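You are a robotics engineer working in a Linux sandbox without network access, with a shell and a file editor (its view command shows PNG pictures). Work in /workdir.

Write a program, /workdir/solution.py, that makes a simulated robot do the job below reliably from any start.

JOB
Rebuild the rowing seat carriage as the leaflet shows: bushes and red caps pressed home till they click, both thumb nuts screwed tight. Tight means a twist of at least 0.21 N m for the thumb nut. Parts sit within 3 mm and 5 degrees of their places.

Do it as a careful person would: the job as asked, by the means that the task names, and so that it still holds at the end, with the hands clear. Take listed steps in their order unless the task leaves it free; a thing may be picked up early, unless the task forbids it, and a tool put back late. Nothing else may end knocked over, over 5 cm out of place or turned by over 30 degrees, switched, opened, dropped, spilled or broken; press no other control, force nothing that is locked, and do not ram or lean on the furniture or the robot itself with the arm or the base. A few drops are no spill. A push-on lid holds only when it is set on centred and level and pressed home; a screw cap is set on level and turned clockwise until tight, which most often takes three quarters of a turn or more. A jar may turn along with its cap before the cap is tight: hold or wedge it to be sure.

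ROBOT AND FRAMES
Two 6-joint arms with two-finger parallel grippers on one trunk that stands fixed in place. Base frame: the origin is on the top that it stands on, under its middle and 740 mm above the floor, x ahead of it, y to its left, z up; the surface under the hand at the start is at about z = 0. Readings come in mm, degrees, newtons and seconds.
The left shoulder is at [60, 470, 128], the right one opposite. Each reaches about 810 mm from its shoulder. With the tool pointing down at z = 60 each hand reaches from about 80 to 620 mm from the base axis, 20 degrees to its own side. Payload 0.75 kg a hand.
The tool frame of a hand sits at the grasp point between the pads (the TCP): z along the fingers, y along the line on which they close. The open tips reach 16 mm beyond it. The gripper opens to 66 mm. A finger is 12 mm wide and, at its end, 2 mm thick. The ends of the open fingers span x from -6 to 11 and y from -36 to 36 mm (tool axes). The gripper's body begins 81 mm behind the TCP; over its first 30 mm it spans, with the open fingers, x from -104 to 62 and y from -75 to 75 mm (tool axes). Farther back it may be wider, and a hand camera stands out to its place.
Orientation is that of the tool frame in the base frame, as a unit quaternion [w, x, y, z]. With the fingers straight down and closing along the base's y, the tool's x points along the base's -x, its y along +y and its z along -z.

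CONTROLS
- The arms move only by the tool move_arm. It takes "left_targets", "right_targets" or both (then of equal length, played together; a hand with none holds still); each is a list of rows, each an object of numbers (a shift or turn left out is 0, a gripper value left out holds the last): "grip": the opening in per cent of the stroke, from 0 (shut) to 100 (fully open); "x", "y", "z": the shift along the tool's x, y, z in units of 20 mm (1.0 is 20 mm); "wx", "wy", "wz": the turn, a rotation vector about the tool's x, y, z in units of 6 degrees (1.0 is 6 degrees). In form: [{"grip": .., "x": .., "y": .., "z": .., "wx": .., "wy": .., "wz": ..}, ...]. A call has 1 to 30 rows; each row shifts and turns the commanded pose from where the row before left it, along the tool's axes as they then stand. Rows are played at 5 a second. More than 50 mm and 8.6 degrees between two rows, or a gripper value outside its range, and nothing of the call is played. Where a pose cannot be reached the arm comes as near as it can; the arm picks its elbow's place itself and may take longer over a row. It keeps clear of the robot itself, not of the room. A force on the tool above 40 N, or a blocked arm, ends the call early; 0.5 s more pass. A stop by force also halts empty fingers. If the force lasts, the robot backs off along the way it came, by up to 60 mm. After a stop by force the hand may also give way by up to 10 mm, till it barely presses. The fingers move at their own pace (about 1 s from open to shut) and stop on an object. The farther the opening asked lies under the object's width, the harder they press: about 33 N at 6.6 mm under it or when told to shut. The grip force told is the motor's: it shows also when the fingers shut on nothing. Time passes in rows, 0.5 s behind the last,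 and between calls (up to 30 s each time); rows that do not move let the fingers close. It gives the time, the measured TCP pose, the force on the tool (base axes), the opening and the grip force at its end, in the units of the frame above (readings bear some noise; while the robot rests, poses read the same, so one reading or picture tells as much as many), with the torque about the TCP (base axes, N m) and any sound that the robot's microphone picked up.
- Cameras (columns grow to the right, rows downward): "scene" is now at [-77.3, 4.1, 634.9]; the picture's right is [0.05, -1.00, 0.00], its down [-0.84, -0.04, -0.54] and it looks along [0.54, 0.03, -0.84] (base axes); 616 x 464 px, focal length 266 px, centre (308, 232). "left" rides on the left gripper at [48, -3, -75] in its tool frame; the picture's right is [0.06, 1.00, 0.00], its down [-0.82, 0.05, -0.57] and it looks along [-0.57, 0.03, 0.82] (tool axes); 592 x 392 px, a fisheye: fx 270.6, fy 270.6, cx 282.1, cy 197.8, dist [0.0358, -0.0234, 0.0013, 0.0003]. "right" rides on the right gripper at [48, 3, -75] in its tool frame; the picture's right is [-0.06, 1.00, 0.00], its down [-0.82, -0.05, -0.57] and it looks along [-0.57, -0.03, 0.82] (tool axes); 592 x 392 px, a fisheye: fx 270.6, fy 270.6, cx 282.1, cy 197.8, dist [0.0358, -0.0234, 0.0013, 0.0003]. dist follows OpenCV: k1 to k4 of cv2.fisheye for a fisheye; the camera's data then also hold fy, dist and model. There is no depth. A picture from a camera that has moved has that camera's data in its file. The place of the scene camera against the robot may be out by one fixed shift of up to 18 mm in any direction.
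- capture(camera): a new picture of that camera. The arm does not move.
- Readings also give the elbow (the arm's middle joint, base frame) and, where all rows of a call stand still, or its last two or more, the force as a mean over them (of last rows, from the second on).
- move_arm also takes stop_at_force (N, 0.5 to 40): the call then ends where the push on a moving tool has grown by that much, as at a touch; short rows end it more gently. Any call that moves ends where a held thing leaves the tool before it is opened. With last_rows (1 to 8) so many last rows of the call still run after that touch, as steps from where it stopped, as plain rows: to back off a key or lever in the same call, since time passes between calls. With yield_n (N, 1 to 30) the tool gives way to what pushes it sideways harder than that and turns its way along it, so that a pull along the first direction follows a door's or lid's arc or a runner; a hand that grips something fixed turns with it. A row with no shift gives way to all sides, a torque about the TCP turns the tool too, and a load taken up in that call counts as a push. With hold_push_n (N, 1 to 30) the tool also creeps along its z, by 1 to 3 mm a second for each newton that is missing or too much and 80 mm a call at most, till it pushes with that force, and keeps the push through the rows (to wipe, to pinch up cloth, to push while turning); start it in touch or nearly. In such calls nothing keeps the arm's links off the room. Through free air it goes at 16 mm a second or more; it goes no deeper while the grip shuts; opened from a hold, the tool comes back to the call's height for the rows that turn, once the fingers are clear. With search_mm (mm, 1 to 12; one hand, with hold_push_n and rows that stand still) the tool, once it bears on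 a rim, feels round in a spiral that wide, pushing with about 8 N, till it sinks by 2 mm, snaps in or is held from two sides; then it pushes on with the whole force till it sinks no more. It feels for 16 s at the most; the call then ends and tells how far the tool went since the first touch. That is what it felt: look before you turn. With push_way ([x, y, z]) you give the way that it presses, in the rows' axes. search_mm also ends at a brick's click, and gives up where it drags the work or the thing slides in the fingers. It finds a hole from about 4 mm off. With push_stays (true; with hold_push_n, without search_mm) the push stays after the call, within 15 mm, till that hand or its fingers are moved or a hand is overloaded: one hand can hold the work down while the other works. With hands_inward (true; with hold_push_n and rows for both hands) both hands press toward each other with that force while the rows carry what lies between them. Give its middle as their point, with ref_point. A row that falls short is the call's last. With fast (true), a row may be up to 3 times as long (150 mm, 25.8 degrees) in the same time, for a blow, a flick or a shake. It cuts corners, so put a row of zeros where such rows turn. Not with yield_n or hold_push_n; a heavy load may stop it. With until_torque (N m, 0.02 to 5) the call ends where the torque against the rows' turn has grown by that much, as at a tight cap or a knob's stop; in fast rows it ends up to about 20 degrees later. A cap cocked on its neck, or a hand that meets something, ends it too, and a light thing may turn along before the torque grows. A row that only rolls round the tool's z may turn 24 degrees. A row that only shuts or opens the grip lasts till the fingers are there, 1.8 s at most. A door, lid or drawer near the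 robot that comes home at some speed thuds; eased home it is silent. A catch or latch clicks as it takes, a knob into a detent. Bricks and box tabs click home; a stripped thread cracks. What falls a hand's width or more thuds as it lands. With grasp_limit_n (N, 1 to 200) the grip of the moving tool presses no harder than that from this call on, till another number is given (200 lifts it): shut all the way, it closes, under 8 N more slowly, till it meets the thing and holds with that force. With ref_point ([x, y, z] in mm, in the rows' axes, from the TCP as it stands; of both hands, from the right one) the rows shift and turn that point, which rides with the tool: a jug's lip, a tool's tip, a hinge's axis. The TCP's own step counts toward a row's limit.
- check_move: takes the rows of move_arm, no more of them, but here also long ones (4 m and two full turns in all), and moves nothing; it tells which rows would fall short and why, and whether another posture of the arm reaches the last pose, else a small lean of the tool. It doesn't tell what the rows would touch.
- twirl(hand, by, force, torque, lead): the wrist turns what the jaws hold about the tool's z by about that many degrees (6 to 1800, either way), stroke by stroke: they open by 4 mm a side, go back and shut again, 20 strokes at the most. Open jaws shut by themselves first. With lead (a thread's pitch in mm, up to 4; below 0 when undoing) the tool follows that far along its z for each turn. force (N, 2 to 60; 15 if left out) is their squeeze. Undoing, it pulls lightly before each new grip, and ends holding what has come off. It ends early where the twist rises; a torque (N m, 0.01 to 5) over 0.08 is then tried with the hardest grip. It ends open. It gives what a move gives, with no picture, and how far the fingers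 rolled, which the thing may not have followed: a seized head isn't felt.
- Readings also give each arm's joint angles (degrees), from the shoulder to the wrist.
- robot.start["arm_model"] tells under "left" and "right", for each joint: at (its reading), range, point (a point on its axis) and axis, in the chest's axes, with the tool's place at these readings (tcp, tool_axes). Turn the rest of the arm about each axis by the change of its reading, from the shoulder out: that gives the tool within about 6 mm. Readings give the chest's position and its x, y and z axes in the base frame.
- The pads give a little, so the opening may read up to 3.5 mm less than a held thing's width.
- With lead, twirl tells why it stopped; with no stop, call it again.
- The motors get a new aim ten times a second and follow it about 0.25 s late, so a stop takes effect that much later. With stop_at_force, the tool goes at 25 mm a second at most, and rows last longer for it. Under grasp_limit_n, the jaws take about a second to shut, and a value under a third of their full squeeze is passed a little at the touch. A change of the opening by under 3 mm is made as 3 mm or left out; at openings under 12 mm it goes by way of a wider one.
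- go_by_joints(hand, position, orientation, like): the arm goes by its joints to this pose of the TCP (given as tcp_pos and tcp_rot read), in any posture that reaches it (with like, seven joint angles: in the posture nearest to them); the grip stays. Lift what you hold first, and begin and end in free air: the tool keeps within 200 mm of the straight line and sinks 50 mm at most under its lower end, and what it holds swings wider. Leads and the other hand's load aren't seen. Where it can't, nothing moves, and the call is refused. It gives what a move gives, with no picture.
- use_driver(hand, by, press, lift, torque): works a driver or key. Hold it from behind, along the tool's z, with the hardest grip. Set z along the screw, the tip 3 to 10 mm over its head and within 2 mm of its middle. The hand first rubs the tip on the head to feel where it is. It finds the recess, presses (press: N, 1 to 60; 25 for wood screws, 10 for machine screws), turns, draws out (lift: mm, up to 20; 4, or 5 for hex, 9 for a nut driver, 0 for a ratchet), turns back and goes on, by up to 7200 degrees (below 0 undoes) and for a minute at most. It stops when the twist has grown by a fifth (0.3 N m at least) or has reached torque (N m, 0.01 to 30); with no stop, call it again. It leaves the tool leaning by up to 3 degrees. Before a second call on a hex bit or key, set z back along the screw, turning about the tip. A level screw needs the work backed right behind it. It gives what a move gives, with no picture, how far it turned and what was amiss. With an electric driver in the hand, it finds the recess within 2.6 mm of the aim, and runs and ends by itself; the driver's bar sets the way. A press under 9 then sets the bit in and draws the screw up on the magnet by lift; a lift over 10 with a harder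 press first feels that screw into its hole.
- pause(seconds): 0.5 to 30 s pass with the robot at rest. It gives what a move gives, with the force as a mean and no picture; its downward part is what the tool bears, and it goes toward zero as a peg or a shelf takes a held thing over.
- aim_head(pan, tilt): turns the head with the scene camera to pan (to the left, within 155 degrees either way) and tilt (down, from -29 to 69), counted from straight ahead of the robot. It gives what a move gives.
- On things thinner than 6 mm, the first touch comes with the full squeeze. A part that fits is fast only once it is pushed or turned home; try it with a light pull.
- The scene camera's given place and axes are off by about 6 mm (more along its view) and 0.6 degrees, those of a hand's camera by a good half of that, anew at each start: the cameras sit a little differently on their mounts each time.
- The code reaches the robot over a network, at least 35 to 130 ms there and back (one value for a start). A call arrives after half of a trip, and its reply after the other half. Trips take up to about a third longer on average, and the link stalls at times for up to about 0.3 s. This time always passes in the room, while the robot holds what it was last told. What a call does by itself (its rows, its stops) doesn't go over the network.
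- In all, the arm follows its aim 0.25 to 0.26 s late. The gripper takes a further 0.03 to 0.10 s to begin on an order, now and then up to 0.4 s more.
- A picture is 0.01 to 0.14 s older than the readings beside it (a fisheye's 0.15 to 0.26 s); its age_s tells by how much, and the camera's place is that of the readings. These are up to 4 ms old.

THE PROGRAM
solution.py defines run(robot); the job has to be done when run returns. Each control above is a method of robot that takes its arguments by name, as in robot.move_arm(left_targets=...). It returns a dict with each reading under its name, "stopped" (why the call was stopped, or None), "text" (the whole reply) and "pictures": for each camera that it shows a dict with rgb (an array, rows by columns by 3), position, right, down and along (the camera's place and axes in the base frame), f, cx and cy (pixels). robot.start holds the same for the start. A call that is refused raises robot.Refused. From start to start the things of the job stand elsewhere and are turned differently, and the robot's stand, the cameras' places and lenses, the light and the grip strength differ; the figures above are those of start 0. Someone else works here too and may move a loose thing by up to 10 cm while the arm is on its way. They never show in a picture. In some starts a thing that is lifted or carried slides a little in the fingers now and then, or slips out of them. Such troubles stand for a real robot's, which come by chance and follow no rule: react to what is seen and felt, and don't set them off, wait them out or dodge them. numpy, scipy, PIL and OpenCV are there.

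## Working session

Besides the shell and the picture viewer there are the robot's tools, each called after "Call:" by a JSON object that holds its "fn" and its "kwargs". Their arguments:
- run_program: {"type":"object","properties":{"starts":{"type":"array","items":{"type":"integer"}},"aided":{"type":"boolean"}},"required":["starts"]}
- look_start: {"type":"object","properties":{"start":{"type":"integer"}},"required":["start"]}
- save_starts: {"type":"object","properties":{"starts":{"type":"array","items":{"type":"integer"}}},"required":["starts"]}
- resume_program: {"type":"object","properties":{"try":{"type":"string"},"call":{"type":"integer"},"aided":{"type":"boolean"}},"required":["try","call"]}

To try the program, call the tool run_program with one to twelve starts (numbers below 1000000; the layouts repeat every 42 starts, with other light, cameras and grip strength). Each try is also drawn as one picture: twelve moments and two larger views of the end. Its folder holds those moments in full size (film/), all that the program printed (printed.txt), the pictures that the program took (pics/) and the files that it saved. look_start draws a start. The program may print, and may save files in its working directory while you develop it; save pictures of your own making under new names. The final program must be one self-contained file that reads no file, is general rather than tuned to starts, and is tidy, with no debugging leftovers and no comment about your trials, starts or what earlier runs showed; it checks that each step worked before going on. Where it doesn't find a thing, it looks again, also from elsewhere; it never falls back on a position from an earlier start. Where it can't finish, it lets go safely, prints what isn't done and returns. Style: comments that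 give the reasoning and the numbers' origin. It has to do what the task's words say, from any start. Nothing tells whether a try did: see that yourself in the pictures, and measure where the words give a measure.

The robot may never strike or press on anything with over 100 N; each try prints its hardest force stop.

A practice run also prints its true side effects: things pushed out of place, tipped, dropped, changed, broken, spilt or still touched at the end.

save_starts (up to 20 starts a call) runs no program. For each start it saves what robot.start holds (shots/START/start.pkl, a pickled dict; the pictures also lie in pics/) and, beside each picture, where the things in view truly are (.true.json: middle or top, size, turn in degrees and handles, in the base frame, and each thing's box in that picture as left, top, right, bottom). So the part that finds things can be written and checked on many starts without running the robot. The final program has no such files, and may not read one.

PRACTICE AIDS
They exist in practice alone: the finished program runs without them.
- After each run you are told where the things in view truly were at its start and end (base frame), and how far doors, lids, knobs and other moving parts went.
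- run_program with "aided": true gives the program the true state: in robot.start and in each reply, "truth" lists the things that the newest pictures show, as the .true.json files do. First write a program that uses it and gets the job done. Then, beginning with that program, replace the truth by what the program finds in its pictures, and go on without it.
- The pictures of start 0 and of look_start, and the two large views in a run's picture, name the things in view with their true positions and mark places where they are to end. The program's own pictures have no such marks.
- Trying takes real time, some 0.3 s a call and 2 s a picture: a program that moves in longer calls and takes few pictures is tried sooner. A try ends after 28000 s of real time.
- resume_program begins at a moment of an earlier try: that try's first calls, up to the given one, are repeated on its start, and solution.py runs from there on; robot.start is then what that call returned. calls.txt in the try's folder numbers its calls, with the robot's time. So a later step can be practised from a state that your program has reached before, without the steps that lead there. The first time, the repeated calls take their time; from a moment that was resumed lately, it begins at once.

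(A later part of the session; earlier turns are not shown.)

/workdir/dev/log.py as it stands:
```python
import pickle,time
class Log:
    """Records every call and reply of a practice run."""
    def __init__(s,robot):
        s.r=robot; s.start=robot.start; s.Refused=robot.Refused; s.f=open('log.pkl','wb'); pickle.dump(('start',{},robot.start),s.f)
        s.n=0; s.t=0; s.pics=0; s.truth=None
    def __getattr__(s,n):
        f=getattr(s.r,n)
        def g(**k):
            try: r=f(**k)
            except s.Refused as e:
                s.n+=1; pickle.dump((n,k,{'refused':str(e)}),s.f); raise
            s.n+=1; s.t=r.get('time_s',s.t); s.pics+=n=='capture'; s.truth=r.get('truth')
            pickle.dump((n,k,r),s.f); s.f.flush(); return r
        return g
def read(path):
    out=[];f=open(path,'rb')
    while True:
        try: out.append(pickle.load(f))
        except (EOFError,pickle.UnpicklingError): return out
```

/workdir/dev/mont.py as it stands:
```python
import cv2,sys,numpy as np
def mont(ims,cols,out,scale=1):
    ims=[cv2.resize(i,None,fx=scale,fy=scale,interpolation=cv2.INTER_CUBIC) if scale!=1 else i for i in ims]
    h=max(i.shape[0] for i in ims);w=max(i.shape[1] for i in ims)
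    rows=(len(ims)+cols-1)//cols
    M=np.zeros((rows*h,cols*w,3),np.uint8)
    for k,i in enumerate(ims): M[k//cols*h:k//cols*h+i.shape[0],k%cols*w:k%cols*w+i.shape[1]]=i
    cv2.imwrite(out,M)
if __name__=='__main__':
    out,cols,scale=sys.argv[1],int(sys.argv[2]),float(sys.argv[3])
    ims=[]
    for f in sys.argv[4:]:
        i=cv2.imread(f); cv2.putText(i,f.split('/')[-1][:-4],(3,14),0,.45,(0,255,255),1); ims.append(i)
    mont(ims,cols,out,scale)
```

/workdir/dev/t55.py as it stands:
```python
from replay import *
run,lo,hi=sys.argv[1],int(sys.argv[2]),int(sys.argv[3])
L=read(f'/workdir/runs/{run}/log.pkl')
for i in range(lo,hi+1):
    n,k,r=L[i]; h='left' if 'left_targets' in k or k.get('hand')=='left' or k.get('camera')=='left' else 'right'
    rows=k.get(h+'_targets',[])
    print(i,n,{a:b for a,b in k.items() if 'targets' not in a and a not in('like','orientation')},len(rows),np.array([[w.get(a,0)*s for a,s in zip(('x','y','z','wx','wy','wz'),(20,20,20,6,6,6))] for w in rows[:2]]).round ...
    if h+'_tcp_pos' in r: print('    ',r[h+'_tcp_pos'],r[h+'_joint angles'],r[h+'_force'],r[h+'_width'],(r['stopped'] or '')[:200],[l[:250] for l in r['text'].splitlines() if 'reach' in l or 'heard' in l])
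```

```bash
cd /workdir/dev; cat > t99.py <<'E'
from replay import *
import sys
run=sys.argv[1]; names=sys.argv[2].split(','); lo,hi=int(sys.argv[3]),int(sys.argv[4])
L=read(f'/workdir/runs/{run}/log.pkl'); last=None
for i in range(lo,min(hi+1,len(L))):
    n,k,r=L[i]
    ts=sorted({(t['name'][:7],tuple(t['centre']),t['tilt'],t['yaw'] if 'frame' in t['name'] else 0) for t in r.get('truth',[]) or [] if any(m in t['name'] for m in names) and t['centre'][2]>30})
    if ts!=last or len(sys.argv)>5: print(i,n,r.get('time_s'),r.get('right_tcp_pos'),r.get('right_force'),r.get('right_width'),ts,[l for l in r['text'].splitlines() if 'heard' in l])
    last=ts
E
python3 t99.py 029_start65 frame,guide 0 370 | cut -c1-260
```

```text
0 start 0.0 [315.9, -156.2, 234.2] [-0.1, -0.1, -0.9] 65.9 [('carriag', (217.0, -80.0, 55.0), 0, -90.0)] []
2 go_by_joints 4.0 [228.9, -470.6, 329.7] [0.7, -0.1, 1.3] 65.9 [] []
5 move_arm 11.3 [228.4, -470.8, 329.3] [0.3, 0.7, 0.9] 65.9 [('carriag', (217.0, -80.0, 55.0), 0, -90.0)] []
11 move_arm 24.2 [227.9, -470.9, 329.0] [0.3, 0.7, 0.7] 65.9 [] []
12 move_arm 27.9 [225.6, -81.4, 179.7] [-0.9, -3.6, -1.2] 65.9 [('carriag', (217.0, -80.0, 55.0), 0, -90.0)] []
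18 move_arm 40.9 [229.9, -471.2, 329.3] [0.6, -0.1, -1.3] 65.9 [] []
19 move_arm 46.9 [204.1, 71.9, 97.4] [-2.0, -5.3, -0.7] 65.9 [('carriag', (217.0, -80.0, 55.0), 0, -90.0)] []
38 move_arm 80.6 [229.9, -468.7, 328.5] [1.2, 0.2, 2.5] 33.0 [] []
39 move_arm 84.5 [229.6, -468.8, 328.2] [-0.1, 0.3, 1.2] 33.0 [('carriag', (217.0, -80.0, 55.0), 0, -90.0)] []
54 move_arm 106.2 [228.9, -469.2, 327.7] [0.2, -1.1, -0.1] 33.0 [] []
55 move_arm 111.3 [120.5, 74.4, 94.9] [0.3, -6.4, -1.1] 65.9 [('carriag', (217.0, -80.0, 55.0), 0, -90.0)] []
72 move_arm 136.1 [239.0, -153.3, 46.4] [-2.5, -1.0, 2.5] 21.1 [('carriag', (218.0, -79.0, 55.0), 0, -90.0)] []
73 move_arm 137.4 [238.7, -154.4, 44.3] [-0.4, 3.8, 0.1] 21.1 [('carriag', (217.0, -80.0, 55.0), 0, -90.0)] []
74 move_arm 138.5 [238.8, -155.9, 44.6] [1.8, 3.1, 0.8] 33.0 [('carriag', (218.0, -80.0, 55.0), 0, -90.0)] []
78 move_arm 146.4 [228.1, -467.6, 328.4] [1.7, -0.2, 0.7] 33.3 [] []
89 move_arm 162.8 [227.6, -467.8, 328.3] [0.1, 0.2, 0.7] 33.3 [('carriag', (218.0, -80.0, 55.0), 0, -90.0)] []
95 move_arm 173.5 [227.2, -467.9, 328.5] [0.4, 0.3, -0.6] 33.3 [] []
96 move_arm 178.6 [111.9, 77.3, 97.3] [0.6, -4.7, -0.3] 65.9 [('carriag', (218.0, -80.0, 55.0), 0, -90.0)] []
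114 move_arm 206.0 [242.7, -19.4, 120.6] [-0.2, 0.7, -7.3] 47.0 [('carriag', (216.0, -81.0, 60.0), 1, -90.0)] []
115 move_arm 209.6 [241.7, -18.8, 88.2] [-0.6, -0.5, 1.8] 47.0 [('carriag', (213.0, -79.0, 57.0), 2, -90.0)] []
116 move_arm 212.1 [240.4, -20.3, 80.5] [1.0, 3.7, -2.0] 47.0 [('carriag', (213.0, -80.0, 57.0), 2, -90.0)] []
120 move_arm 219.0 [242.6, -20.2, 147.2] [0.1, -0.1, -1.1] 60.2 [('carriag', (213.0, -81.0, 57.0), 2, -90.0)] []
132 move_arm 238.4 [-35.4, -168.6, 64.4] [-0.6, 3.0, -1.0] 46.4 [] []
148 move_arm 261.4 [242.6, -158.3, 164.8] [-0.4, 0.7, 0.1] 47.0 [('carriag', (213.0, -81.0, 57.0), 2, -90.0)] []
161 move_arm 283.3 [373.7, -84.2, 96.8] [-1.4, -3.3, -0.6] 65.9 [] []
165 move_arm 287.4 [370.6, -82.4, 33.7] [0.7, 0.8, 0.1] 40.0 [('carriag', (213.0, -81.0, 57.0), 2, -90.0)] []
166 move_arm 288.6 [371.5, -83.5, 33.4] [-1.3, -1.4, 1.5] 40.0 [] []
167 move_arm 290.3 [372.4, -82.5, 23.3] [-0.9, 0.1, 0.3] 40.0 [('carriag', (213.0, -81.0, 57.0), 2, -90.0)] []
169 move_arm 292.8 [373.1, -82.7, 49.0] [0.8, 0.8, -2.5] 26.9 [] []
171 move_arm 298.8 [240.9, -23.0, 146.0] [1.7, 3.5, 0.0] 26.9 [('carriag', (213.0, -81.0, 57.0), 2, -90.0)] []
175 move_arm 304.9 [240.1, -21.8, 113.0] [0.4, 1.3, 2.1] 26.6 [('carriag', (213.0, -80.0, 57.0), 2, -90.0)] []
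192 move_arm 342.6 [228.5, -468.4, 331.7] [2.5, 0.3, 1.8] 65.9 [] []
193 move_arm 346.1 [228.3, -468.5, 331.4] [1.2, 0.6, 0.6] 65.9 [('carriag', (213.0, -80.0, 57.0), 2, -90.0)] []
211 move_arm 376.2 [227.5, -468.5, 330.7] [0.6, 0.2, 0.4] 65.9 [] []
214 move_arm 382.7 [364.6, -28.8, 52.6] [0.2, 1.1, 0.6] 40.0 [('carriag', (213.0, -80.0, 57.0), 2, -90.0)] []
231 move_arm 405.0 [237.7, -153.9, 105.2] [0.1, -2.2, 2.1] 26.6 [('carriag', (214.0, -80.0, 57.0), 2, -90.0)] []
232 move_arm 406.2 [237.3, -154.9, 103.1] [1.9, 4.7, 0.9] 26.6 [('carriag', (213.0, -80.0, 57.0), 2, -90.0)] []
246 move_arm 429.6 [230.0, -469.5, 331.2] [-0.4, -0.4, -1.0] 65.9 [] []
254 move_arm 441.6 [230.4, -469.7, 332.2] [0.5, 0.2, -0.6] 65.9 [('guide r', (215.0, 289.0, 35.0), 1, 0)] []
256 move_arm 444.5 [230.4, -469.8, 332.3] [-0.4, 0.3, 0.8] 65.9 [('carriag', (213.0, -80.0, 57.0), 2, -90.0), ('guide r', (108.0, 82.0, 33.0), 1, 0)] []
258 move_arm 447.1 [229.9, -470.1, 332.3] [-0.6, 0.1, 0.5] 65.9 [('carriag', (213.0, -80.0, 57.0), 2, -90.0)] []
262 move_arm 455.2 [230.0, -470.0, 332.4] [-0.3, -0.2, 0.5] 65.9 [] []
263 move_arm 460.4 [115.5, 74.5, 94.8] [-0.4, -6.1, -0.7] 65.9 [('carriag', (213.0, -80.0, 57.0), 2, -90.0)] []
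271 move_arm 470.5 [124.4, 76.1, 44.6] [-0.1, 4.4, -1.4] 30.7 [('carriag', (213.0, -80.0, 57.0), 2, -90.0), ('guide r', (112.0, 82.0, 35.0), 1, 0)] []
273 move_arm 474.7 [188.1, -51.6, 139.6] [0.9, 1.1, 0.8] 30.7 [('carriag', (213.0, -80.0, 57.0), 2, -90.0), ('guide r', (175.0, -43.0, 131.0), 1, 0)] []
274 capture None None None None [('carriag', (213.0, -80.0, 57.0), 2, -90.0), ('guide r', (175.0, -43.0, 130.0), 1, 0)] []
275 move_arm 476.3 [189.7, -52.6, 129.5] [0.4, 3.8, 0.0] 30.7 [('carriag', (213.0, -80.0, 57.0), 2, -90.0), ('guide r', (176.0, -44.0, 120.0), 2, 0)] []
276 move_arm 477.6 [190.9, -52.6, 129.4] [1.0, 3.4, -0.2] 30.7 [('carriag', (213.0, -80.0, 57.0), 2, -90.0), ('guide r', (177.0, -44.0, 120.0), 2, 0)] []
277 move_arm 482.5 [189.1, -52.7, 52.3] [-0.4, -1.0, -1.3] 30.7 [('carriag', (214.0, -80.0, 57.0), 2, -90.0), ('guide r', (176.0, -44.0, 42.0), 2, 0)] []
278 move_arm 484.0 [189.3, -52.2, 52.3] [-0.5, -4.1, 8.4] 30.7 [('carriag', (214.0, -80.0, 57.0), 2, -90.0), ('guide r', (176.0, -44.0, 42.0), 1, 0)] []
279 move_arm 485.0 [189.9, -49.7, 51.4] [0.2, 0.7, 1.4] 42.6 [('carriag', (214.0, -80.0, 57.0), 2, -90.0), ('guide r', (176.0, -43.0, 42.0), 2, 0)] []
283 move_arm 492.9 [228.8, -471.6, 330.6] [0.9, 0.2, 1.0] 42.6 [('guide r', (176.0, -43.0, 42.0), 2, 0)] []
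291 move_arm 505.2 [228.0, -471.8, 330.2] [1.5, 0.1, 0.7] 42.6 [('guide r', (176.0, -43.0, 42.0), 2, 0), ('guide r', (365.0, 192.0, 34.0), 1, 0)] []
293 move_arm 510.9 [227.9, -471.8, 330.2] [0.1, -0.7, 0.4] 42.6 [('carriag', (214.0, -80.0, 57.0), 2, -90.0), ('guide r', (176.0, -43.0, 42.0), 2, 0), ('guide r', (348.0, -24.0, 33.0), 1, 0)] []
295 move_arm 512.8 [227.9, -471.8, 330.2] [0.1, -0.5, 0.6] 42.6 [('carriag', (214.0, -80.0, 57.0), 2, -90.0), ('guide r', (176.0, -43.0, 42.0), 2, 0)] []
299 move_arm 522.5 [227.8, -471.8, 330.2] [1.1, 0.0, -0.2] 42.6 [('guide r', (176.0, -43.0, 42.0), 2, 0)] []
300 move_arm 526.9 [357.2, -26.0, 98.0] [-2.9, -5.8, -0.8] 65.6 [('carriag', (214.0, -80.0, 57.0), 2, -90.0), ('guide r', (176.0, -43.0, 42.0), 2, 0)] []
307 move_arm 535.5 [358.4, -28.6, 44.7] [2.3, 2.0, -1.4] 31.4 [('carriag', (214.0, -80.0, 57.0), 2, -90.0), ('guide r', (176.0, -43.0, 42.0), 2, 0), ('guide r', (350.0, -23.0, 36.0), 1, 0)] []
309 move_arm 538.9 [190.7, -124.5, 142.8] [0.1, 1.1, 0.6] 31.4 [('carriag', (214.0, -80.0, 57.0), 2, -90.0), ('guide r', (176.0, -43.0, 42.0), 2, 0), ('guide r', (180.0, -118.0, 134.0), 1, 0)] []
311 move_arm 540.8 [187.4, -123.3, 131.9] [1.2, 3.2, 0.2] 31.4 [('carriag', (214.0, -80.0, 57.0), 2, -90.0), ('guide r', (176.0, -43.0, 42.0), 2, 0), ('guide r', (177.0, -116.0, 123.0), 2, 0)] []
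312 move_arm 542.0 [188.6, -124.2, 131.8] [-0.1, 1.3, 0.0] 31.4 [('carriag', (214.0, -80.0, 57.0), 2, -90.0), ('guide r', (176.0, -43.0, 42.0), 2, 0), ('guide r', (178.0, -117.0, 123.0), 2, 0)] []
313 move_arm 543.3 [189.0, -123.9, 131.9] [0.6, 2.6, -0.5] 31.4 [('carriag', (214.0, -80.0, 57.0), 2, -90.0), ('guide r', (176.0, -43.0, 42.0), 2, 0), ('guide r', (179.0, -117.0, 123.0), 3, 0)] []
314 move_arm 548.3 [185.8, -123.8, 51.0] [1.0, -0.4, 10.7] 31.4 [('carriag', (213.0, -80.0, 57.0), 2, -90.0), ('guide r', (176.0, -117.0, 42.0), 2, 0), ('guide r', (176.0, -44.0, 42.0), 2, 0)] []
321 move_arm 559.8 [187.7, -124.8, 57.9] [0.2, -1.0, 4.9] 31.4 [('carriag', (214.0, -80.0, 57.0), 2, -90.0), ('guide r', (176.0, -44.0, 42.0), 2, 0), ('guide r', (177.0, -116.0, 42.0), 2, 0)] []
330 move_arm 573.7 [187.3, -122.7, 54.7] [-0.7, -1.4, 2.7] 31.4 [('carriag', (215.0, -80.0, 57.0), 2, -90.0), ('guide r', (178.0, -115.0, 42.0), 2, 0), ('guide r', (178.0, -43.0, 42.0), 2, 0)] []
332 move_arm 576.7 [187.6, -122.6, 54.6] [-2.2, -4.6, 12.6] 31.4 [('carriag', (215.0, -79.0, 57.0), 2, -90.0), ('guide r', (178.0, -115.0, 42.0), 2, 0), ('guide r', (178.0, -43.0, 42.0), 2, 0)] []
340 move_arm 589.1 [187.4, -120.9, 55.4] [-0.1, 0.1, 4.5] 31.4 [('carriag', (217.0, -79.0, 57.0), 2, -90.0), ('guide r', (179.0, -115.0, 42.0), 2, 0), ('guide r', (179.0, -43.0, 42.0), 2, 0)] []
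349 move_arm 604.3 [189.4, -121.8, 55.1] [-0.7, -1.1, 4.2] 31.4 [('carriag', (218.0, -79.0, 57.0), 2, -90.0), ('guide r', (180.0, -115.0, 42.0), 2, 0), ('guide r', (180.0, -42.0, 42.0), 2, 0)] []
350 move_arm 605.8 [189.4, -121.9, 55.0] [-1.7, -4.2, 16.8] 31.4 [('carriag', (218.0, -79.0, 57.0), 2, -90.0), ('guide r', (180.0, -114.0, 42.0), 2, 0), ('guide r', (180.0, -42.0, 42.0), 2, 0)] []
363 move_arm 628.1 [192.4, -124.7, 57.0] [0.1, -1.4, -0.2] 30.4 [('carriag', (218.0, -79.0, 57.0), 2, -90.0), ('guide r', (180.0, -115.0, 42.0), 2, 0), ('guide r', (180.0, -42.0, 42.0), 2, 0)] []
```

```bash
cd /workdir; sed -n '/STEP 2/,/STEP 4/p' runs/029_start65/notes.txt | cut -c1-210 | grep -E "^\[(10[5-9]|11[0-9]|12[0-2]|14[89]|15[0-9]) "; cd dev; python3 t99.py 029_start65 frame,seat 108 120 all | cut -c1-260; python3 t55.py 029_start65 111 116 | cut -c1-400
```

```text
[106 p28 t191]    load seat roller 0.73 [ 2.3  0.3 41.1] [  1.6  -0.7 -57.3] 47.00
[108 p29 t196]    load seat roller 0.62 [ 2.9  0.4 40.5] [  1.9  -0.7 -57.3] 47.00
[108 p29 t196]    frame right 1.00 74 [-0.4  0.9  0.1  0.1  0.   0. ]
[109 p29 t198]    settle [ 1.3 -0.5  2.4] [0.8 0.6 0.1]
[110 p29 t199]    settle [ 1.2 -0.5  2.3] [0.7 0.6 0.1]
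[111 p29 t200]    settle [-1.2  0.3  3.7] [ 0.9  1.2 -0.1]
[112 p29 t202]    settle [0.3 0.1 2.3] [0.7 1.  0.1]
[113 p29 t204]    reach [  1.8   1.5 -59.3] [ 1.5  0.4 -0.2] [-1.1, -3.8, -1.2] stopp
[114 p29 t206]    reach [  2.2   1.5 -49.2] [ 3.1 -0.6 -0.2] [-0.2, 0.7, -7.3] stopp
[115 p29 t210]    reach [  2.7   0.2 -17. ] [ 2.2  0.  -0.5] [-0.6, -0.5, 1.8] 
[116 p29 t212]    reach [ 4.   2.  -9.2] [ 2.6 -0.  -0.8] [1.0, 3.7, -2.0] 
[117 p29 t214]    reach [ 4.7  2.3 -6.7] [ 2.6 -0.1 -0.8] [3.2, 8.9, -1.9] 
[118 p29 t216]    reach [ 4.6  2.3 -5.7] [ 2.3 -0.1 -0.7] [3.7, 15.0, 1.8] 
[121 p30 t219]    check 0.61 [-3.7 -0.3  1.9  0.1 -0.1  0. ]
[121 p30 t219]    check 0.63 [-3.7 -0.2  2.1  0.1 -0.1  0. ]
[121 p30 t219] STEP 3 seat roller
[121 p30 t219] candidate seat roller 69.68 right [364.8  96.   24.9] [0. 0. 1.] 0.37 31.71 24
[149 p38 t261]    load seat roller 0.75 [ 1.3  0.2 43. ] [  1.7  -0.3 -57.3] 47.00
[149 p38 t261]    frame right 0.79 63 [ 3.  -0.  -0.3 -0.  -0.5 -0.1]
[150 p38 t263]    settle [0.6 1.2 0.8] [-0.2 -0.8 -0.1]
[151 p38 t265]    settle [-0.2  0.3  0.7] [-0.4 -0.5 -0.1]
[152 p38 t267]    reach [  0.2   0.1 -58.2] [ 0.  -0.7 -0.2] [-0.2, 0.0, -1.4] stopp
[153 p38 t268]    reach [  2.3   2.3 -58.3] [ 1.  -1.5 -0.1] [-1.5, -1.7, -1.1] stopp
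[154 p39 t268]    load seat roller 0.75 [ 1.7  0.1 43. ] [  0.9  -0.3 -57.3] 47.00
[155 p39 t275]    search stopped in row 3 (right hand): it sank and bears again, or is held from two sides; the commanded pose is now the measured one the right tool went since the first touch: [-2.4, 0.5, -55.
[156 p39 t277]    reach [ 3.5  1.  -3.3] [ 1.5 -1.2 -0. ] [-0.8, -0.1, 2.7] stopp
[159 p40 t280]    check 0.67 [-1.6  0.5  1.4 -0.2  0.1 -0. ]
[159 p40 t280]    check 0.72 [-1.6  0.4  1.8 -0.1  0.1  0. ]
[159 p40 t280] STEP 4 bronze bush
108 capture None None None None [('carriag', (218.0, -80.0, 55.0), 0, -90.0), ('seat ro', (225.0, -7.0, 143.0), 0, 0)] []
109 move_arm 197.9 [242.7, -19.2, 143.1] [2.2, 5.8, -0.2] 47.0 [('carriag', (218.0, -80.0, 55.0), 0, -90.0), ('seat ro', (229.0, -9.0, 130.0), 1, 0)] []
110 move_arm 199.2 [242.8, -19.2, 143.2] [1.5, 3.6, -0.1] 47.0 [('carriag', (218.0, -80.0, 55.0), 0, -90.0), ('seat ro', (229.0, -9.0, 130.0), 1, 0)] []
111 move_arm 200.4 [244.8, -19.8, 141.9] [0.9, 2.5, -1.5] 47.0 [('carriag', (218.0, -80.0, 55.0), 0, -90.0), ('seat ro', (231.0, -10.0, 129.0), 1, 0)] []
112 move_arm 201.7 [243.4, -19.8, 143.2] [2.0, 5.6, -0.2] 47.0 [('carriag', (218.0, -80.0, 55.0), 0, -90.0), ('seat ro', (229.0, -10.0, 130.0), 1, 0)] []
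113 move_arm 204.2 [242.5, -20.4, 130.5] [-1.1, -3.8, -1.2] 47.0 [('carriag', (218.0, -80.0, 55.0), 0, -90.0), ('seat ro', (228.0, -10.0, 117.0), 2, 0)] []
114 move_arm 206.0 [242.7, -19.4, 120.6] [-0.2, 0.7, -7.3] 47.0 [('carriag', (216.0, -81.0, 60.0), 1, -90.0), ('seat ro', (228.0, -10.0, 107.0), 3, 0)] []
115 move_arm 209.6 [241.7, -18.8, 88.2] [-0.6, -0.5, 1.8] 47.0 [('carriag', (213.0, -79.0, 57.0), 2, -90.0), ('seat ro', (228.0, -9.0, 74.0), 2, 0)] []
116 move_arm 212.1 [240.4, -20.3, 80.5] [1.0, 3.7, -2.0] 47.0 [('carriag', (213.0, -80.0, 57.0), 2, -90.0), ('seat ro', (226.0, -10.0, 66.0), 2, 0)] []
117 move_arm 214.1 [239.8, -20.6, 78.0] [3.2, 8.9, -1.9] 47.0 [('carriag', (213.0, -80.0, 57.0), 2, -90.0), ('seat ro', (226.0, -11.0, 64.0), 2, 0)] []
118 move_arm 215.9 [239.8, -20.9, 76.9] [3.7, 15.0, 1.8] 47.0 [('carriag', (213.0, -80.0, 57.0), 2, -90.0), ('seat ro', (226.0, -11.0, 63.0), 2, 0)] []
119 move_arm 216.9 [237.9, -26.5, 73.8] [1.9, 6.9, 0.9] 60.5 [('carriag', (213.0, -80.0, 57.0), 2, -90.0), ('seat ro', (226.0, -11.0, 62.0), 2, 0)] []
120 move_arm 219.0 [242.6, -20.2, 147.2] [0.1, -0.1, -1.1] 60.2 [('carriag', (213.0, -81.0, 57.0), 2, -90.0), ('seat ro', (226.0, -10.0, 62.0), 2, 0)] []
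111 move_arm {} 3 [[-0.4, -0.0, -0.0, 0.0, -0.1, 0.0], [-0.3, -0.0, -0.0, 0.0, -0.1, 0.0]]
     [244.8, -19.8, 141.9] [68.6, 29.7, 0.0, 63.8, -2.1, 90.3, 86.6] [0.9, 2.5, -1.5] 47.0  []
112 move_arm {} 3 [[1.8, -0.7, -1.4, 0.0, 0.5, 0.0], [0.3, 0.0, -0.0, -0.0, 0.1, -0.0]]
     [243.4, -19.8, 143.2] [68.6, 29.4, 0.0, 64.0, -1.7, 90.2, 86.6] [2.0, 5.6, -0.2] 47.0  []
113 move_arm {'stop_at_force': 14} 17 [[0.4, 3.4, 19.5, 1.7, 0.1, -0.1], [0.1, 0.6, 4.7, 0.5, 0.0, -0.0]]
     [242.5, -20.4, 130.5] [68.5, 30.9, 0.0, 64.0, -1.5, 90.5, 86.4] [-1.1, -3.8, -1.2] 47.0 stopped in row 6 (right hand): the force on the tool changed by as much as was asked; the commanded pose now lies on the row's line, as far along as the tool got []
114 move_arm {'stop_at_force': 14} 14 [[0.3, -1.8, 5.7, 1.3, 0.1, -0.0], [-0.2, 0.9, 4.8, 0.4, -0.1, -0.0]]
     [242.7, -19.4, 120.6] [68.5, 32.8, 0.0, 62.8, -1.3, 91.7, 86.3] [-0.2, 0.7, -7.3] 47.0 stopped in row 5 (right hand): the force on the tool changed by as much as was asked; the commanded pose now lies on the row's line, as far along as the tool got []
115 move_arm {'stop_at_force': 14} 12 [[1.5, -3.2, 12.6, 2.7, 0.4, -0.0], [-0.5, 6.0, -3.3, -1.2, -0.1, 0.0]]
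     [241.7, -18.8, 88.2] [68.7, 33.1, 0.0, 68.5, -1.5, 84.5, 86.1] [-0.6, -0.5, 1.8] 47.0  []
116 move_arm {'stop_at_force': 14} 6 [[0.8, -12.5, 11.3, 4.9, 0.2, -0.4], [-1.0, 7.0, -4.5, -1.4, -0.2, 0.1]]
     [240.4, -20.3, 80.5] [68.8, 33.5, 0.0, 69.4, -1.6, 83.8, 86.0] [1.0, 3.7, -2.0] 47.0  []
```

```bash
cd /workdir/dev; python3 pics.py 2 1.3 029_start65:109,119,149,274; cat pics.py
```

```text
import sys,cv2,glob,numpy as np
from mont import mont
from log import read
ims=[]
for spec in sys.argv[3:]:
    run,ns=spec.split(':'); L=read(f'/workdir/runs/{run}/log.pkl')
    for n in ns.split(','):
        (c,p),=L[int(n)][2]['pictures'].items(); i=p['rgb'][:,:,::-1].copy()
        if c!='scene': i=i[::-1,::-1].copy()
        cv2.putText(i,run+' '+n,(3,14),0,.5,(0,255,255),1); ims.append(i)
mont(ims,int(sys.argv[1]),'/workdir/tmp/a.png',float(sys.argv[2]))Traceback (most recent call last):
  File "/workdir/dev/pics.py", line 8, in <module>
    (c,p),=L[int(n)][2]['pictures'].items(); i=p['rgb'][:,:,::-1].copy()
    ^^^^^^
ValueError: not enough values to unpack (expected 1, got 0)
```

```bash
cd /workdir/dev; python3 pics.py 2 1.3 029_start65:108,121,149,274
```

```text
(no output)
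```

View /workdir/tmp/a.png

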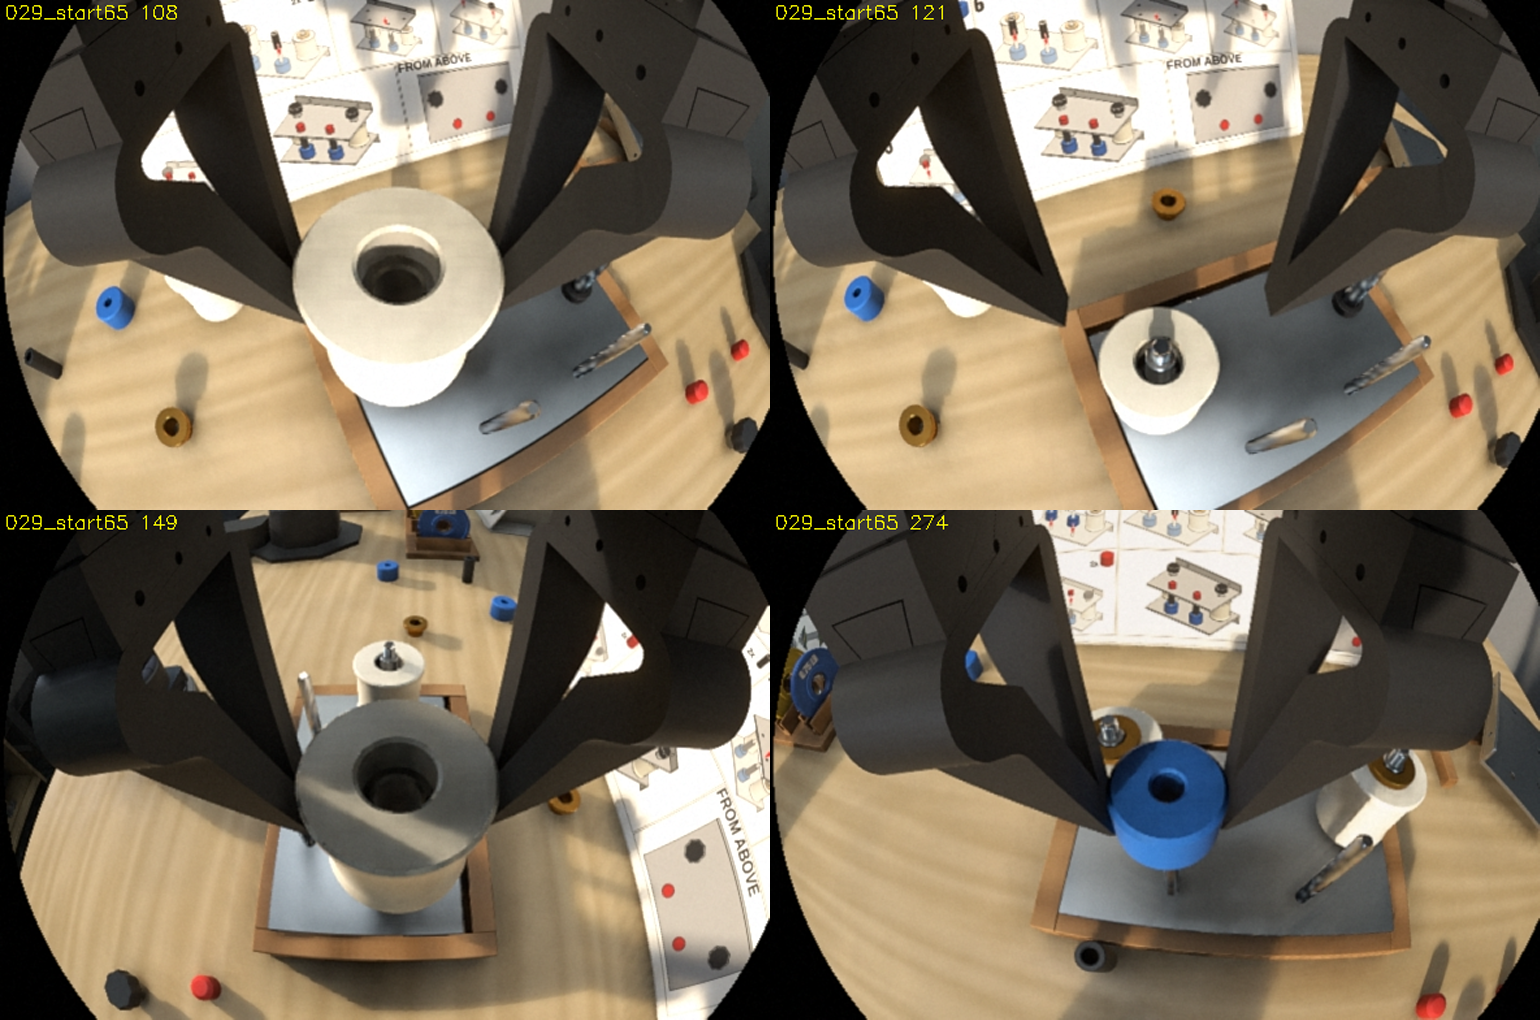

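```bash
cd /workdir/dev; cat > t100.py <<'E'
from replay import *
import sys,glob,re
for d in sorted(sum((glob.glob(f'/workdir/runs/{n}_start*') for n in sys.argv[1:]),[])):
    try: L=read(d+'/log.pkl'); notes=open(d+'/notes.txt').read()
    except Exception as e: continue
    steps=[(int(m[1]),m[2]) for m in re.finditer(r'\[(\d+) p\d+ t\d+\] STEP (\d+ .*)',notes)]
    out=[];last=None
    for i,(n,k,r) in enumerate(L):
        for t in r.get('truth',[]) or []:
            if 'frame' in t['name']:
                key=(t['centre'][2],t['tilt'])
                if key!=last and (last or key!=(55.,0)):
                    cur=[s for s in steps if s[0]<=i]
                    out.append(f"{i}:{cur[-1][1] if cur else ''}:z{key[0]:.0f}t{key[1]}{'S' if r.get('stopped') else ''}{k.get('stop_at_force','')}")
                last=key; break
    print(d[-11:],' '.join(out)[:400],flush=True)
E
timeout 570 python3 t100.py 025 026 027 029
```

```text
025_start27 434:11 thumb nut:z56t0 435:11 thumb nut:z55t0 445:11 thumb nut:z56t0 446:11 thumb nut:z55t0
025_start33 53:0 spacer ring:z57t1S14 54:0 spacer ring:z55t014 431:11 thumb nut:z56t0 432:11 thumb nut:z55t0 483:12 thumb nut:z56t0 484:12 thumb nut:z55t0 488:12 thumb nut:z56t0 489:12 thumb nut:z55t0
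025_start38 476:11 thumb nut:z56t0 477:11 thumb nut:z55t0 488:11 thumb nut:z56t0 489:11 thumb nut:z55t0 498:11 thumb nut:z56t0 499:11 thumb nut:z56t1 500:11 thumb nut:z55t0
025_start41 128:3 seat roller:z56t0S14 130:3 seat roller:z56t114 131:3 seat roller:z55t014 450:11 thumb nut:z56t0 451:11 thumb nut:z55t0 477:11 thumb nut:z56t0 479:11 thumb nut:z55t0
025_start42 
025_start43 130:3 seat roller:z56t0S14 131:3 seat roller:z55t0 363:11 thumb nut:z56t0 364:11 thumb nut:z55t0 422:12 thumb nut:z56t0 423:12 thumb nut:z55t0 433:12 thumb nut:z56t0 434:12 thumb nut:z55t0
025_start44 414:11 thumb nut:z56t0 415:11 thumb nut:z55t0 420:11 thumb nut:z56t1 421:11 thumb nut:z55t0 429:11 thumb nut:z56t1 430:11 thumb nut:z55t0 435:11 thumb nut:z56t1 436:11 thumb nut:z55t0 482:12 thumb nut:z56t1 483:12 thumb nut:z55t0 487:12 thumb nut:z56t1 488:12 thumb nut:z55t0 492:12 thumb nut:z56t1 493:12 thumb nut:z55t0 497:12 thumb nut:z56t0 498:12 thumb nut:z55t0S
025_start45 
025_start46 419:11 thumb nut:z57t2 421:11 thumb nut:z55t0 428:11 thumb nut:z56t0 429:11 thumb nut:z55t0 441:11 thumb nut:z56t0 442:11 thumb nut:z55t0 455:11 thumb nut:z56t0 456:11 thumb nut:z55t0 514:12 thumb nut:z56t1 515:12 thumb nut:z55t0
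025_start47 
025_start48 456:11 thumb nut:z56t0 457:11 thumb nut:z55t0 461:11 thumb nut:z57t1 462:11 thumb nut:z55t0 472:11 thumb nut:z56t0S 473:11 thumb nut:z55t0 537:12 thumb nut:z56t0 538:12 thumb nut:z55t0
025_start49 
026_start38 447:11 thumb nut:z56t0 448:11 thumb nut:z55t0 458:11 thumb nut:z56t0 459:11 thumb nut:z55t0 524:12 thumb nut:z56t0 525:12 thumb nut:z55t0 535:12 thumb nut:z56t0 536:12 thumb nut:z55t0S
026_start41 444:11 thumb nut:z56t1 445:11 thumb nut:z55t0 531:12 thumb nut:z56t0 532:12 thumb nut:z55t0 547:12 thumb nut:z56t0 548:12 thumb nut:z55t0S
026_start42 449:11 thumb nut:z56t0 450:11 thumb nut:z55t0 507:12 thumb nut:z56t1 508:12 thumb nut:z55t0 517:12 thumb nut:z56t1 518:12 thumb nut:z55t0
026_start45 411:11 thumb nut:z56t0 412:11 thumb nut:z55t0 421:11 thumb nut:z56t0 422:11 thumb nut:z55t0 467:12 thumb nut:z56t0 468:12 thumb nut:z55t0 473:12 thumb nut:z56t0 474:12 thumb nut:z55t0 478:12 thumb nut:z56t0 479:12 thumb nut:z55t0 488:12 thumb nut:z56t0 489:12 thumb nut:z55t0S
026_start47 429:11 thumb nut:z56t0 430:11 thumb nut:z55t0 435:11 thumb nut:z56t0 436:11 thumb nut:z55t0 440:11 thumb nut:z56t0 441:11 thumb nut:z55t0 452:11 thumb nut:z56t0S 463:11 thumb nut:z55t0 508:12 thumb nut:z56t0 509:12 thumb nut:z55t0 513:12 thumb nut:z56t1 514:12 thumb nut:z55t0 524:12 thumb nut:z56t0 525:12 thumb nut:z55t0
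026_start49 161:3 seat roller:z56t0S 162:3 seat roller:z55t014 488:11 thumb nut:z56t1 490:11 thumb nut:z55t0 551:12 thumb nut:z56t0 552:12 thumb nut:z55t0 558:12 thumb nut:z56t0 559:12 thumb nut:z55t0 563:12 thumb nut:z56t0 564:12 thumb nut:z55t0 568:12 thumb nut:z57t1 569:12 thumb nut:z55t0
026_start50 140:3 seat roller:z56t0S14 141:3 seat roller:z55t0S14 400:11 thumb nut:z56t0 401:11 thumb nut:z55t0 414:11 thumb nut:z56t0 415:11 thumb nut:z57t1 416:11 thumb nut:z55t0 465:12 thumb nut:z56t0 466:12 thumb nut:z55t0 471:12 thumb nut:z56t0 472:12 thumb nut:z55t0 481:12 thumb nut:z56t1 482:12 thumb nut:z55t0
026_start51 383:11 thumb nut:z56t0 384:11 thumb nut:z55t0 388:11 thumb nut:z56t0 389:11 thumb nut:z55t0 393:11 thumb nut:z56t0 394:11 thumb nut:z55t0 403:11 thumb nut:z56t1 404:11 thumb nut:z56t0 405:11 thumb nut:z55t0 470:12 thumb nut:z56t1 471:12 thumb nut:z55t0 483:12 thumb nut:z56t0 484:12 thumb nut:z55t0 488:12 thumb nut:z56t0 489:12 thumb nut:z55t0
026_start52 411:11 thumb nut:z56t0 412:11 thumb nut:z55t0 479:12 thumb nut:z56t0 480:12 thumb nut:z55t0 496:12 thumb nut:z56t0 497:12 thumb nut:z55t0
026_start53 118:2 seat roller:z56t0S14 120:2 seat roller:z55t0S 166:3 seat roller:z56t0S14 169:3 seat roller:z55t0 171:3 seat roller:z56t0S14 172:3 seat roller:z55t0 535:12 thumb nut:z56t0 536:12 thumb nut:z55t0
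026_start54 169:3 seat roller:z56t1S14 170:3 seat roller:z55t0 459:11 thumb nut:z56t0 460:11 thumb nut:z55t0 471:11 thumb nut:z56t0 472:11 thumb nut:z55t0S 519:12 thumb nut:z56t0 520:12 thumb nut:z55t0 525:12 thumb nut:z56t0 526:12 thumb nut:z55t0
026_start55 106:2 seat roller:z58t1S14 107:2 seat roller:z55t0S14 109:2 seat roller:z59t2S14 110:2 seat roller:z62t4S14 111:2 seat roller:z61t4 144:3 seat roller:z55t0 381:11 thumb nut:z56t0 382:11 thumb nut:z55t0 405:11 thumb nut:z56t0 407:11 thumb nut:z55t0 470:12 thumb nut:z56t0 471:12 thumb nut:z55t0
027_start45 469:11 thumb nut:z56t0 470:11 thumb nut:z55t0 512:12 thumb nut:z56t1 513:12 thumb nut:z55t0 520:12 thumb nut:z56t0 521:12 thumb nut:z55t0 527:12 thumb nut:z56t1 528:12 thumb nut:z55t0 532:12 thumb nut:z56t0 533:12 thumb nut:z55t0 539:12 thumb nut:z56t1 540:12 thumb nut:z55t0 544:12 thumb nut:z56t0 545:12 thumb nut:z55t0S
027_start48 
027_start53 446:11 thumb nut:z56t0 449:11 thumb nut:z55t0 464:11 thumb nut:z56t0 465:11 thumb nut:z55t0 476:11 thumb nut:z56t0 477:11 thumb nut:z56t1 478:11 thumb nut:z55t0 518:12 thumb nut:z56t0 519:12 thumb nut:z55t0 525:12 thumb nut:z56t1 526:12 thumb nut:z55t0 530:12 thumb nut:z56t0 531:12 thumb nut:z55t0
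027_start56 473:11 thumb nut:z58t2 474:11 thumb nut:z55t0 538:11 thumb nut:z56t0 539:11 thumb nut:z55t0 549:11 thumb nut:z56t0 550:11 thumb nut:z55t0 559:11 thumb nut:z56t0 561:11 thumb nut:z55t0 644:12 thumb nut:z56t1 645:12 thumb nut:z55t0 651:12 thumb nut:z56t0 652:12 thumb nut:z55t0 657:12 thumb nut:z56t1 658:12 thumb nut:z55t0
027_start57 415:11 thumb nut:z56t0 416:11 thumb nut:z55t0 422:11 thumb nut:z56t0 423:11 thumb nut:z55t0 441:11 thumb nut:z56t0 443:11 thumb nut:z55t0 513:12 thumb nut:z56t0 514:12 thumb nut:z55t0 518:12 thumb nut:z56t0 519:12 thumb nut:z55t0 523:12 thumb nut:z56t0 524:12 thumb nut:z55t0 529:12 thumb nut:z56t1 530:12 thumb nut:z55t0
027_start58 395:11 thumb nut:z56t0 396:11 thumb nut:z55t0 476:12 thumb nut:z56t0 477:12 thumb nut:z55t0 483:12 thumb nut:z56t0 484:12 thumb nut:z55t0
027_start59 436:11 thumb nut:z56t1 437:11 thumb nut:z55t0 449:11 thumb nut:z56t0 450:11 thumb nut:z55t0 494:12 thumb nut:z56t0 496:12 thumb nut:z55t0 501:12 thumb nut:z56t0 502:12 thumb nut:z55t0 514:12 thumb nut:z56t0 515:12 thumb nut:z55t0 520:12 thumb nut:z56t1 521:12 thumb nut:z55t0 525:12 thumb nut:z56t0 527:12 thumb nut:z55t0
027_start60 450:11 thumb nut:z56t0 451:11 thumb nut:z55t0 468:11 thumb nut:z56t0 469:11 thumb nut:z55t0 524:12 thumb nut:z56t0 525:12 thumb nut:z55t0
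027_start61 424:11 thumb nut:z56t1 425:11 thumb nut:z55t0 435:11 thumb nut:z56t0 436:11 thumb nut:z55t0 478:12 thumb nut:z56t0 479:12 thumb nut:z55t0
027_start62 403:11 thumb nut:z56t1 404:11 thumb nut:z55t0 418:11 thumb nut:z56t1 419:11 thumb nut:z56t0 420:11 thumb nut:z55t0 475:12 thumb nut:z56t1 476:12 thumb nut:z55t0 481:12 thumb nut:z56t0 482:12 thumb nut:z55t0 486:12 thumb nut:z56t1 487:12 thumb nut:z55t0 491:12 thumb nut:z56t1 492:12 thumb nut:z55t0
027_start63 404:11 thumb nut:z56t1 405:11 thumb nut:z55t0 465:12 thumb nut:z56t1 466:12 thumb nut:z55t0 470:12 thumb nut:z56t0 471:12 thumb nut:z55t0 475:12 thumb nut:z56t0 476:12 thumb nut:z55t0 480:12 thumb nut:z56t0 481:12 thumb nut:z55t0 485:12 thumb nut:z56t1 492:12 thumb nut:z55t0
027_start64 407:11 thumb nut:z56t0 408:11 thumb nut:z55t0 480:12 thumb nut:z56t1 481:12 thumb nut:z55t0 485:12 thumb nut:z56t0 486:12 thumb nut:z55t0 490:12 thumb nut:z56t0 491:12 thumb nut:z55t0 495:12 thumb nut:z56t1 496:12 thumb nut:z55t0 501:12 thumb nut:z56t0 505:12 thumb nut:z55t0
029_start45 408:11 thumb nut:z57t2S 412:11 thumb nut:z55t0 424:11 thumb nut:z56t1 425:11 thumb nut:z55t0 429:11 thumb nut:z56t0 430:11 thumb nut:z55t0 434:11 thumb nut:z56t0 435:11 thumb nut:z55t0 442:11 thumb nut:z56t1 443:11 thumb nut:z56t0 444:11 thumb nut:z55t0 495:12 thumb nut:z56t0 496:12 thumb nut:z55t0
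029_start48 461:11 thumb nut:z56t0 462:11 thumb nut:z55t0 476:11 thumb nut:z56t0 477:11 thumb nut:z55t0 544:12 thumb nut:z56t0 545:12 thumb nut:z55t0 549:12 thumb nut:z56t1 550:12 thumb nut:z55t0 556:12 thumb nut:z56t0 557:12 thumb nut:z55t0 562:12 thumb nut:z56t0 563:12 thumb nut:z55t0
029_start54 169:3 seat roller:z56t1S14 171:3 seat roller:z55t0 444:11 thumb nut:z56t1 445:11 thumb nut:z55t0 497:12 thumb nut:z56t0 498:12 thumb nut:z55t0 502:12 thumb nut:z56t0 503:12 thumb nut:z55t0
029_start56 51:0 spacer ring:z58t2S14 52:0 spacer ring:z55t014 455:11 thumb nut:z56t0 456:11 thumb nut:z55t0 463:11 thumb nut:z56t0 464:11 thumb nut:z55t0 475:11 thumb nut:z56t0 476:11 thumb nut:z55t0 543:12 thumb nut:z56t1 544:12 thumb nut:z55t0 548:12 thumb nut:z56t1 549:12 thumb nut:z55t0 553:12 thumb nut:z56t0 554:12 thumb nut:z55t0 558:12 thumb nut:z56t1 559:12 thumb nut:z55t0 563:12 thumb nut:z56t0 565:
029_start62 399:11 thumb nut:z56t1 400:11 thumb nut:z55t0 411:11 thumb nut:z56t0 412:11 thumb nut:z55t0 421:11 thumb nut:z56t0 423:11 thumb nut:z55t0
029_start65 114:2 seat roller:z60t1S14 115:2 seat roller:z57t214
029_start66 141:3 seat roller:z56t014 142:3 seat roller:z55t0 409:11 thumb nut:z56t0 410:11 thumb nut:z55t0 459:12 thumb nut:z56t1 460:12 thumb nut:z55t0 476:12 thumb nut:z56t0 477:12 thumb nut:z55t0
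029_start67 693:11 thumb nut:z56t1 694:11 thumb nut:z55t0 707:11 thumb nut:z56t1 708:11 thumb nut:z55t0 812:12 thumb nut:z56t1 813:12 thumb nut:z55t0 822:12 thumb nut:z56t0 823:12 thumb nut:z55t0
029_start68 439:11 thumb nut:z56t0 440:11 thumb nut:z55t0 499:12 thumb nut:z56t0 500:12 thumb nut:z55t0 505:12 thumb nut:z56t1 506:12 thumb nut:z55t0 510:12 thumb nut:z56t0 511:12 thumb nut:z55t0 515:12 thumb nut:z56t0 516:12 thumb nut:z55t0 526:12 thumb nut:z56t0S 529:12 thumb nut:z55t0
029_start69 441:11 thumb nut:z56t0 442:11 thumb nut:z55t0 453:11 thumb nut:z56t0 454:11 thumb nut:z55t0 505:12 thumb nut:z56t1 506:12 thumb nut:z55t0 517:12 thumb nut:z56t0 518:12 thumb nut:z55t0 522:12 thumb nut:z56t1 523:12 thumb nut:z55t0
029_start70 489:11 thumb nut:z56t0 490:11 thumb nut:z55t0 566:12 thumb nut:z56t0 567:12 thumb nut:z55t0
029_start90 471:11 thumb nut:z56t0 472:11 thumb nut:z55t0 482:11 thumb nut:z56t0 483:11 thumb nut:z55t0 561:12 thumb nut:z56t0 562:12 thumb nut:z55t0 566:12 thumb nut:z56t0 567:12 thumb nut:z55t0 573:12 thumb nut:z56t0 574:12 thumb nut:z55t0 586:12 thumb nut:z56t0S 589:12 thumb nut:z55t0
```

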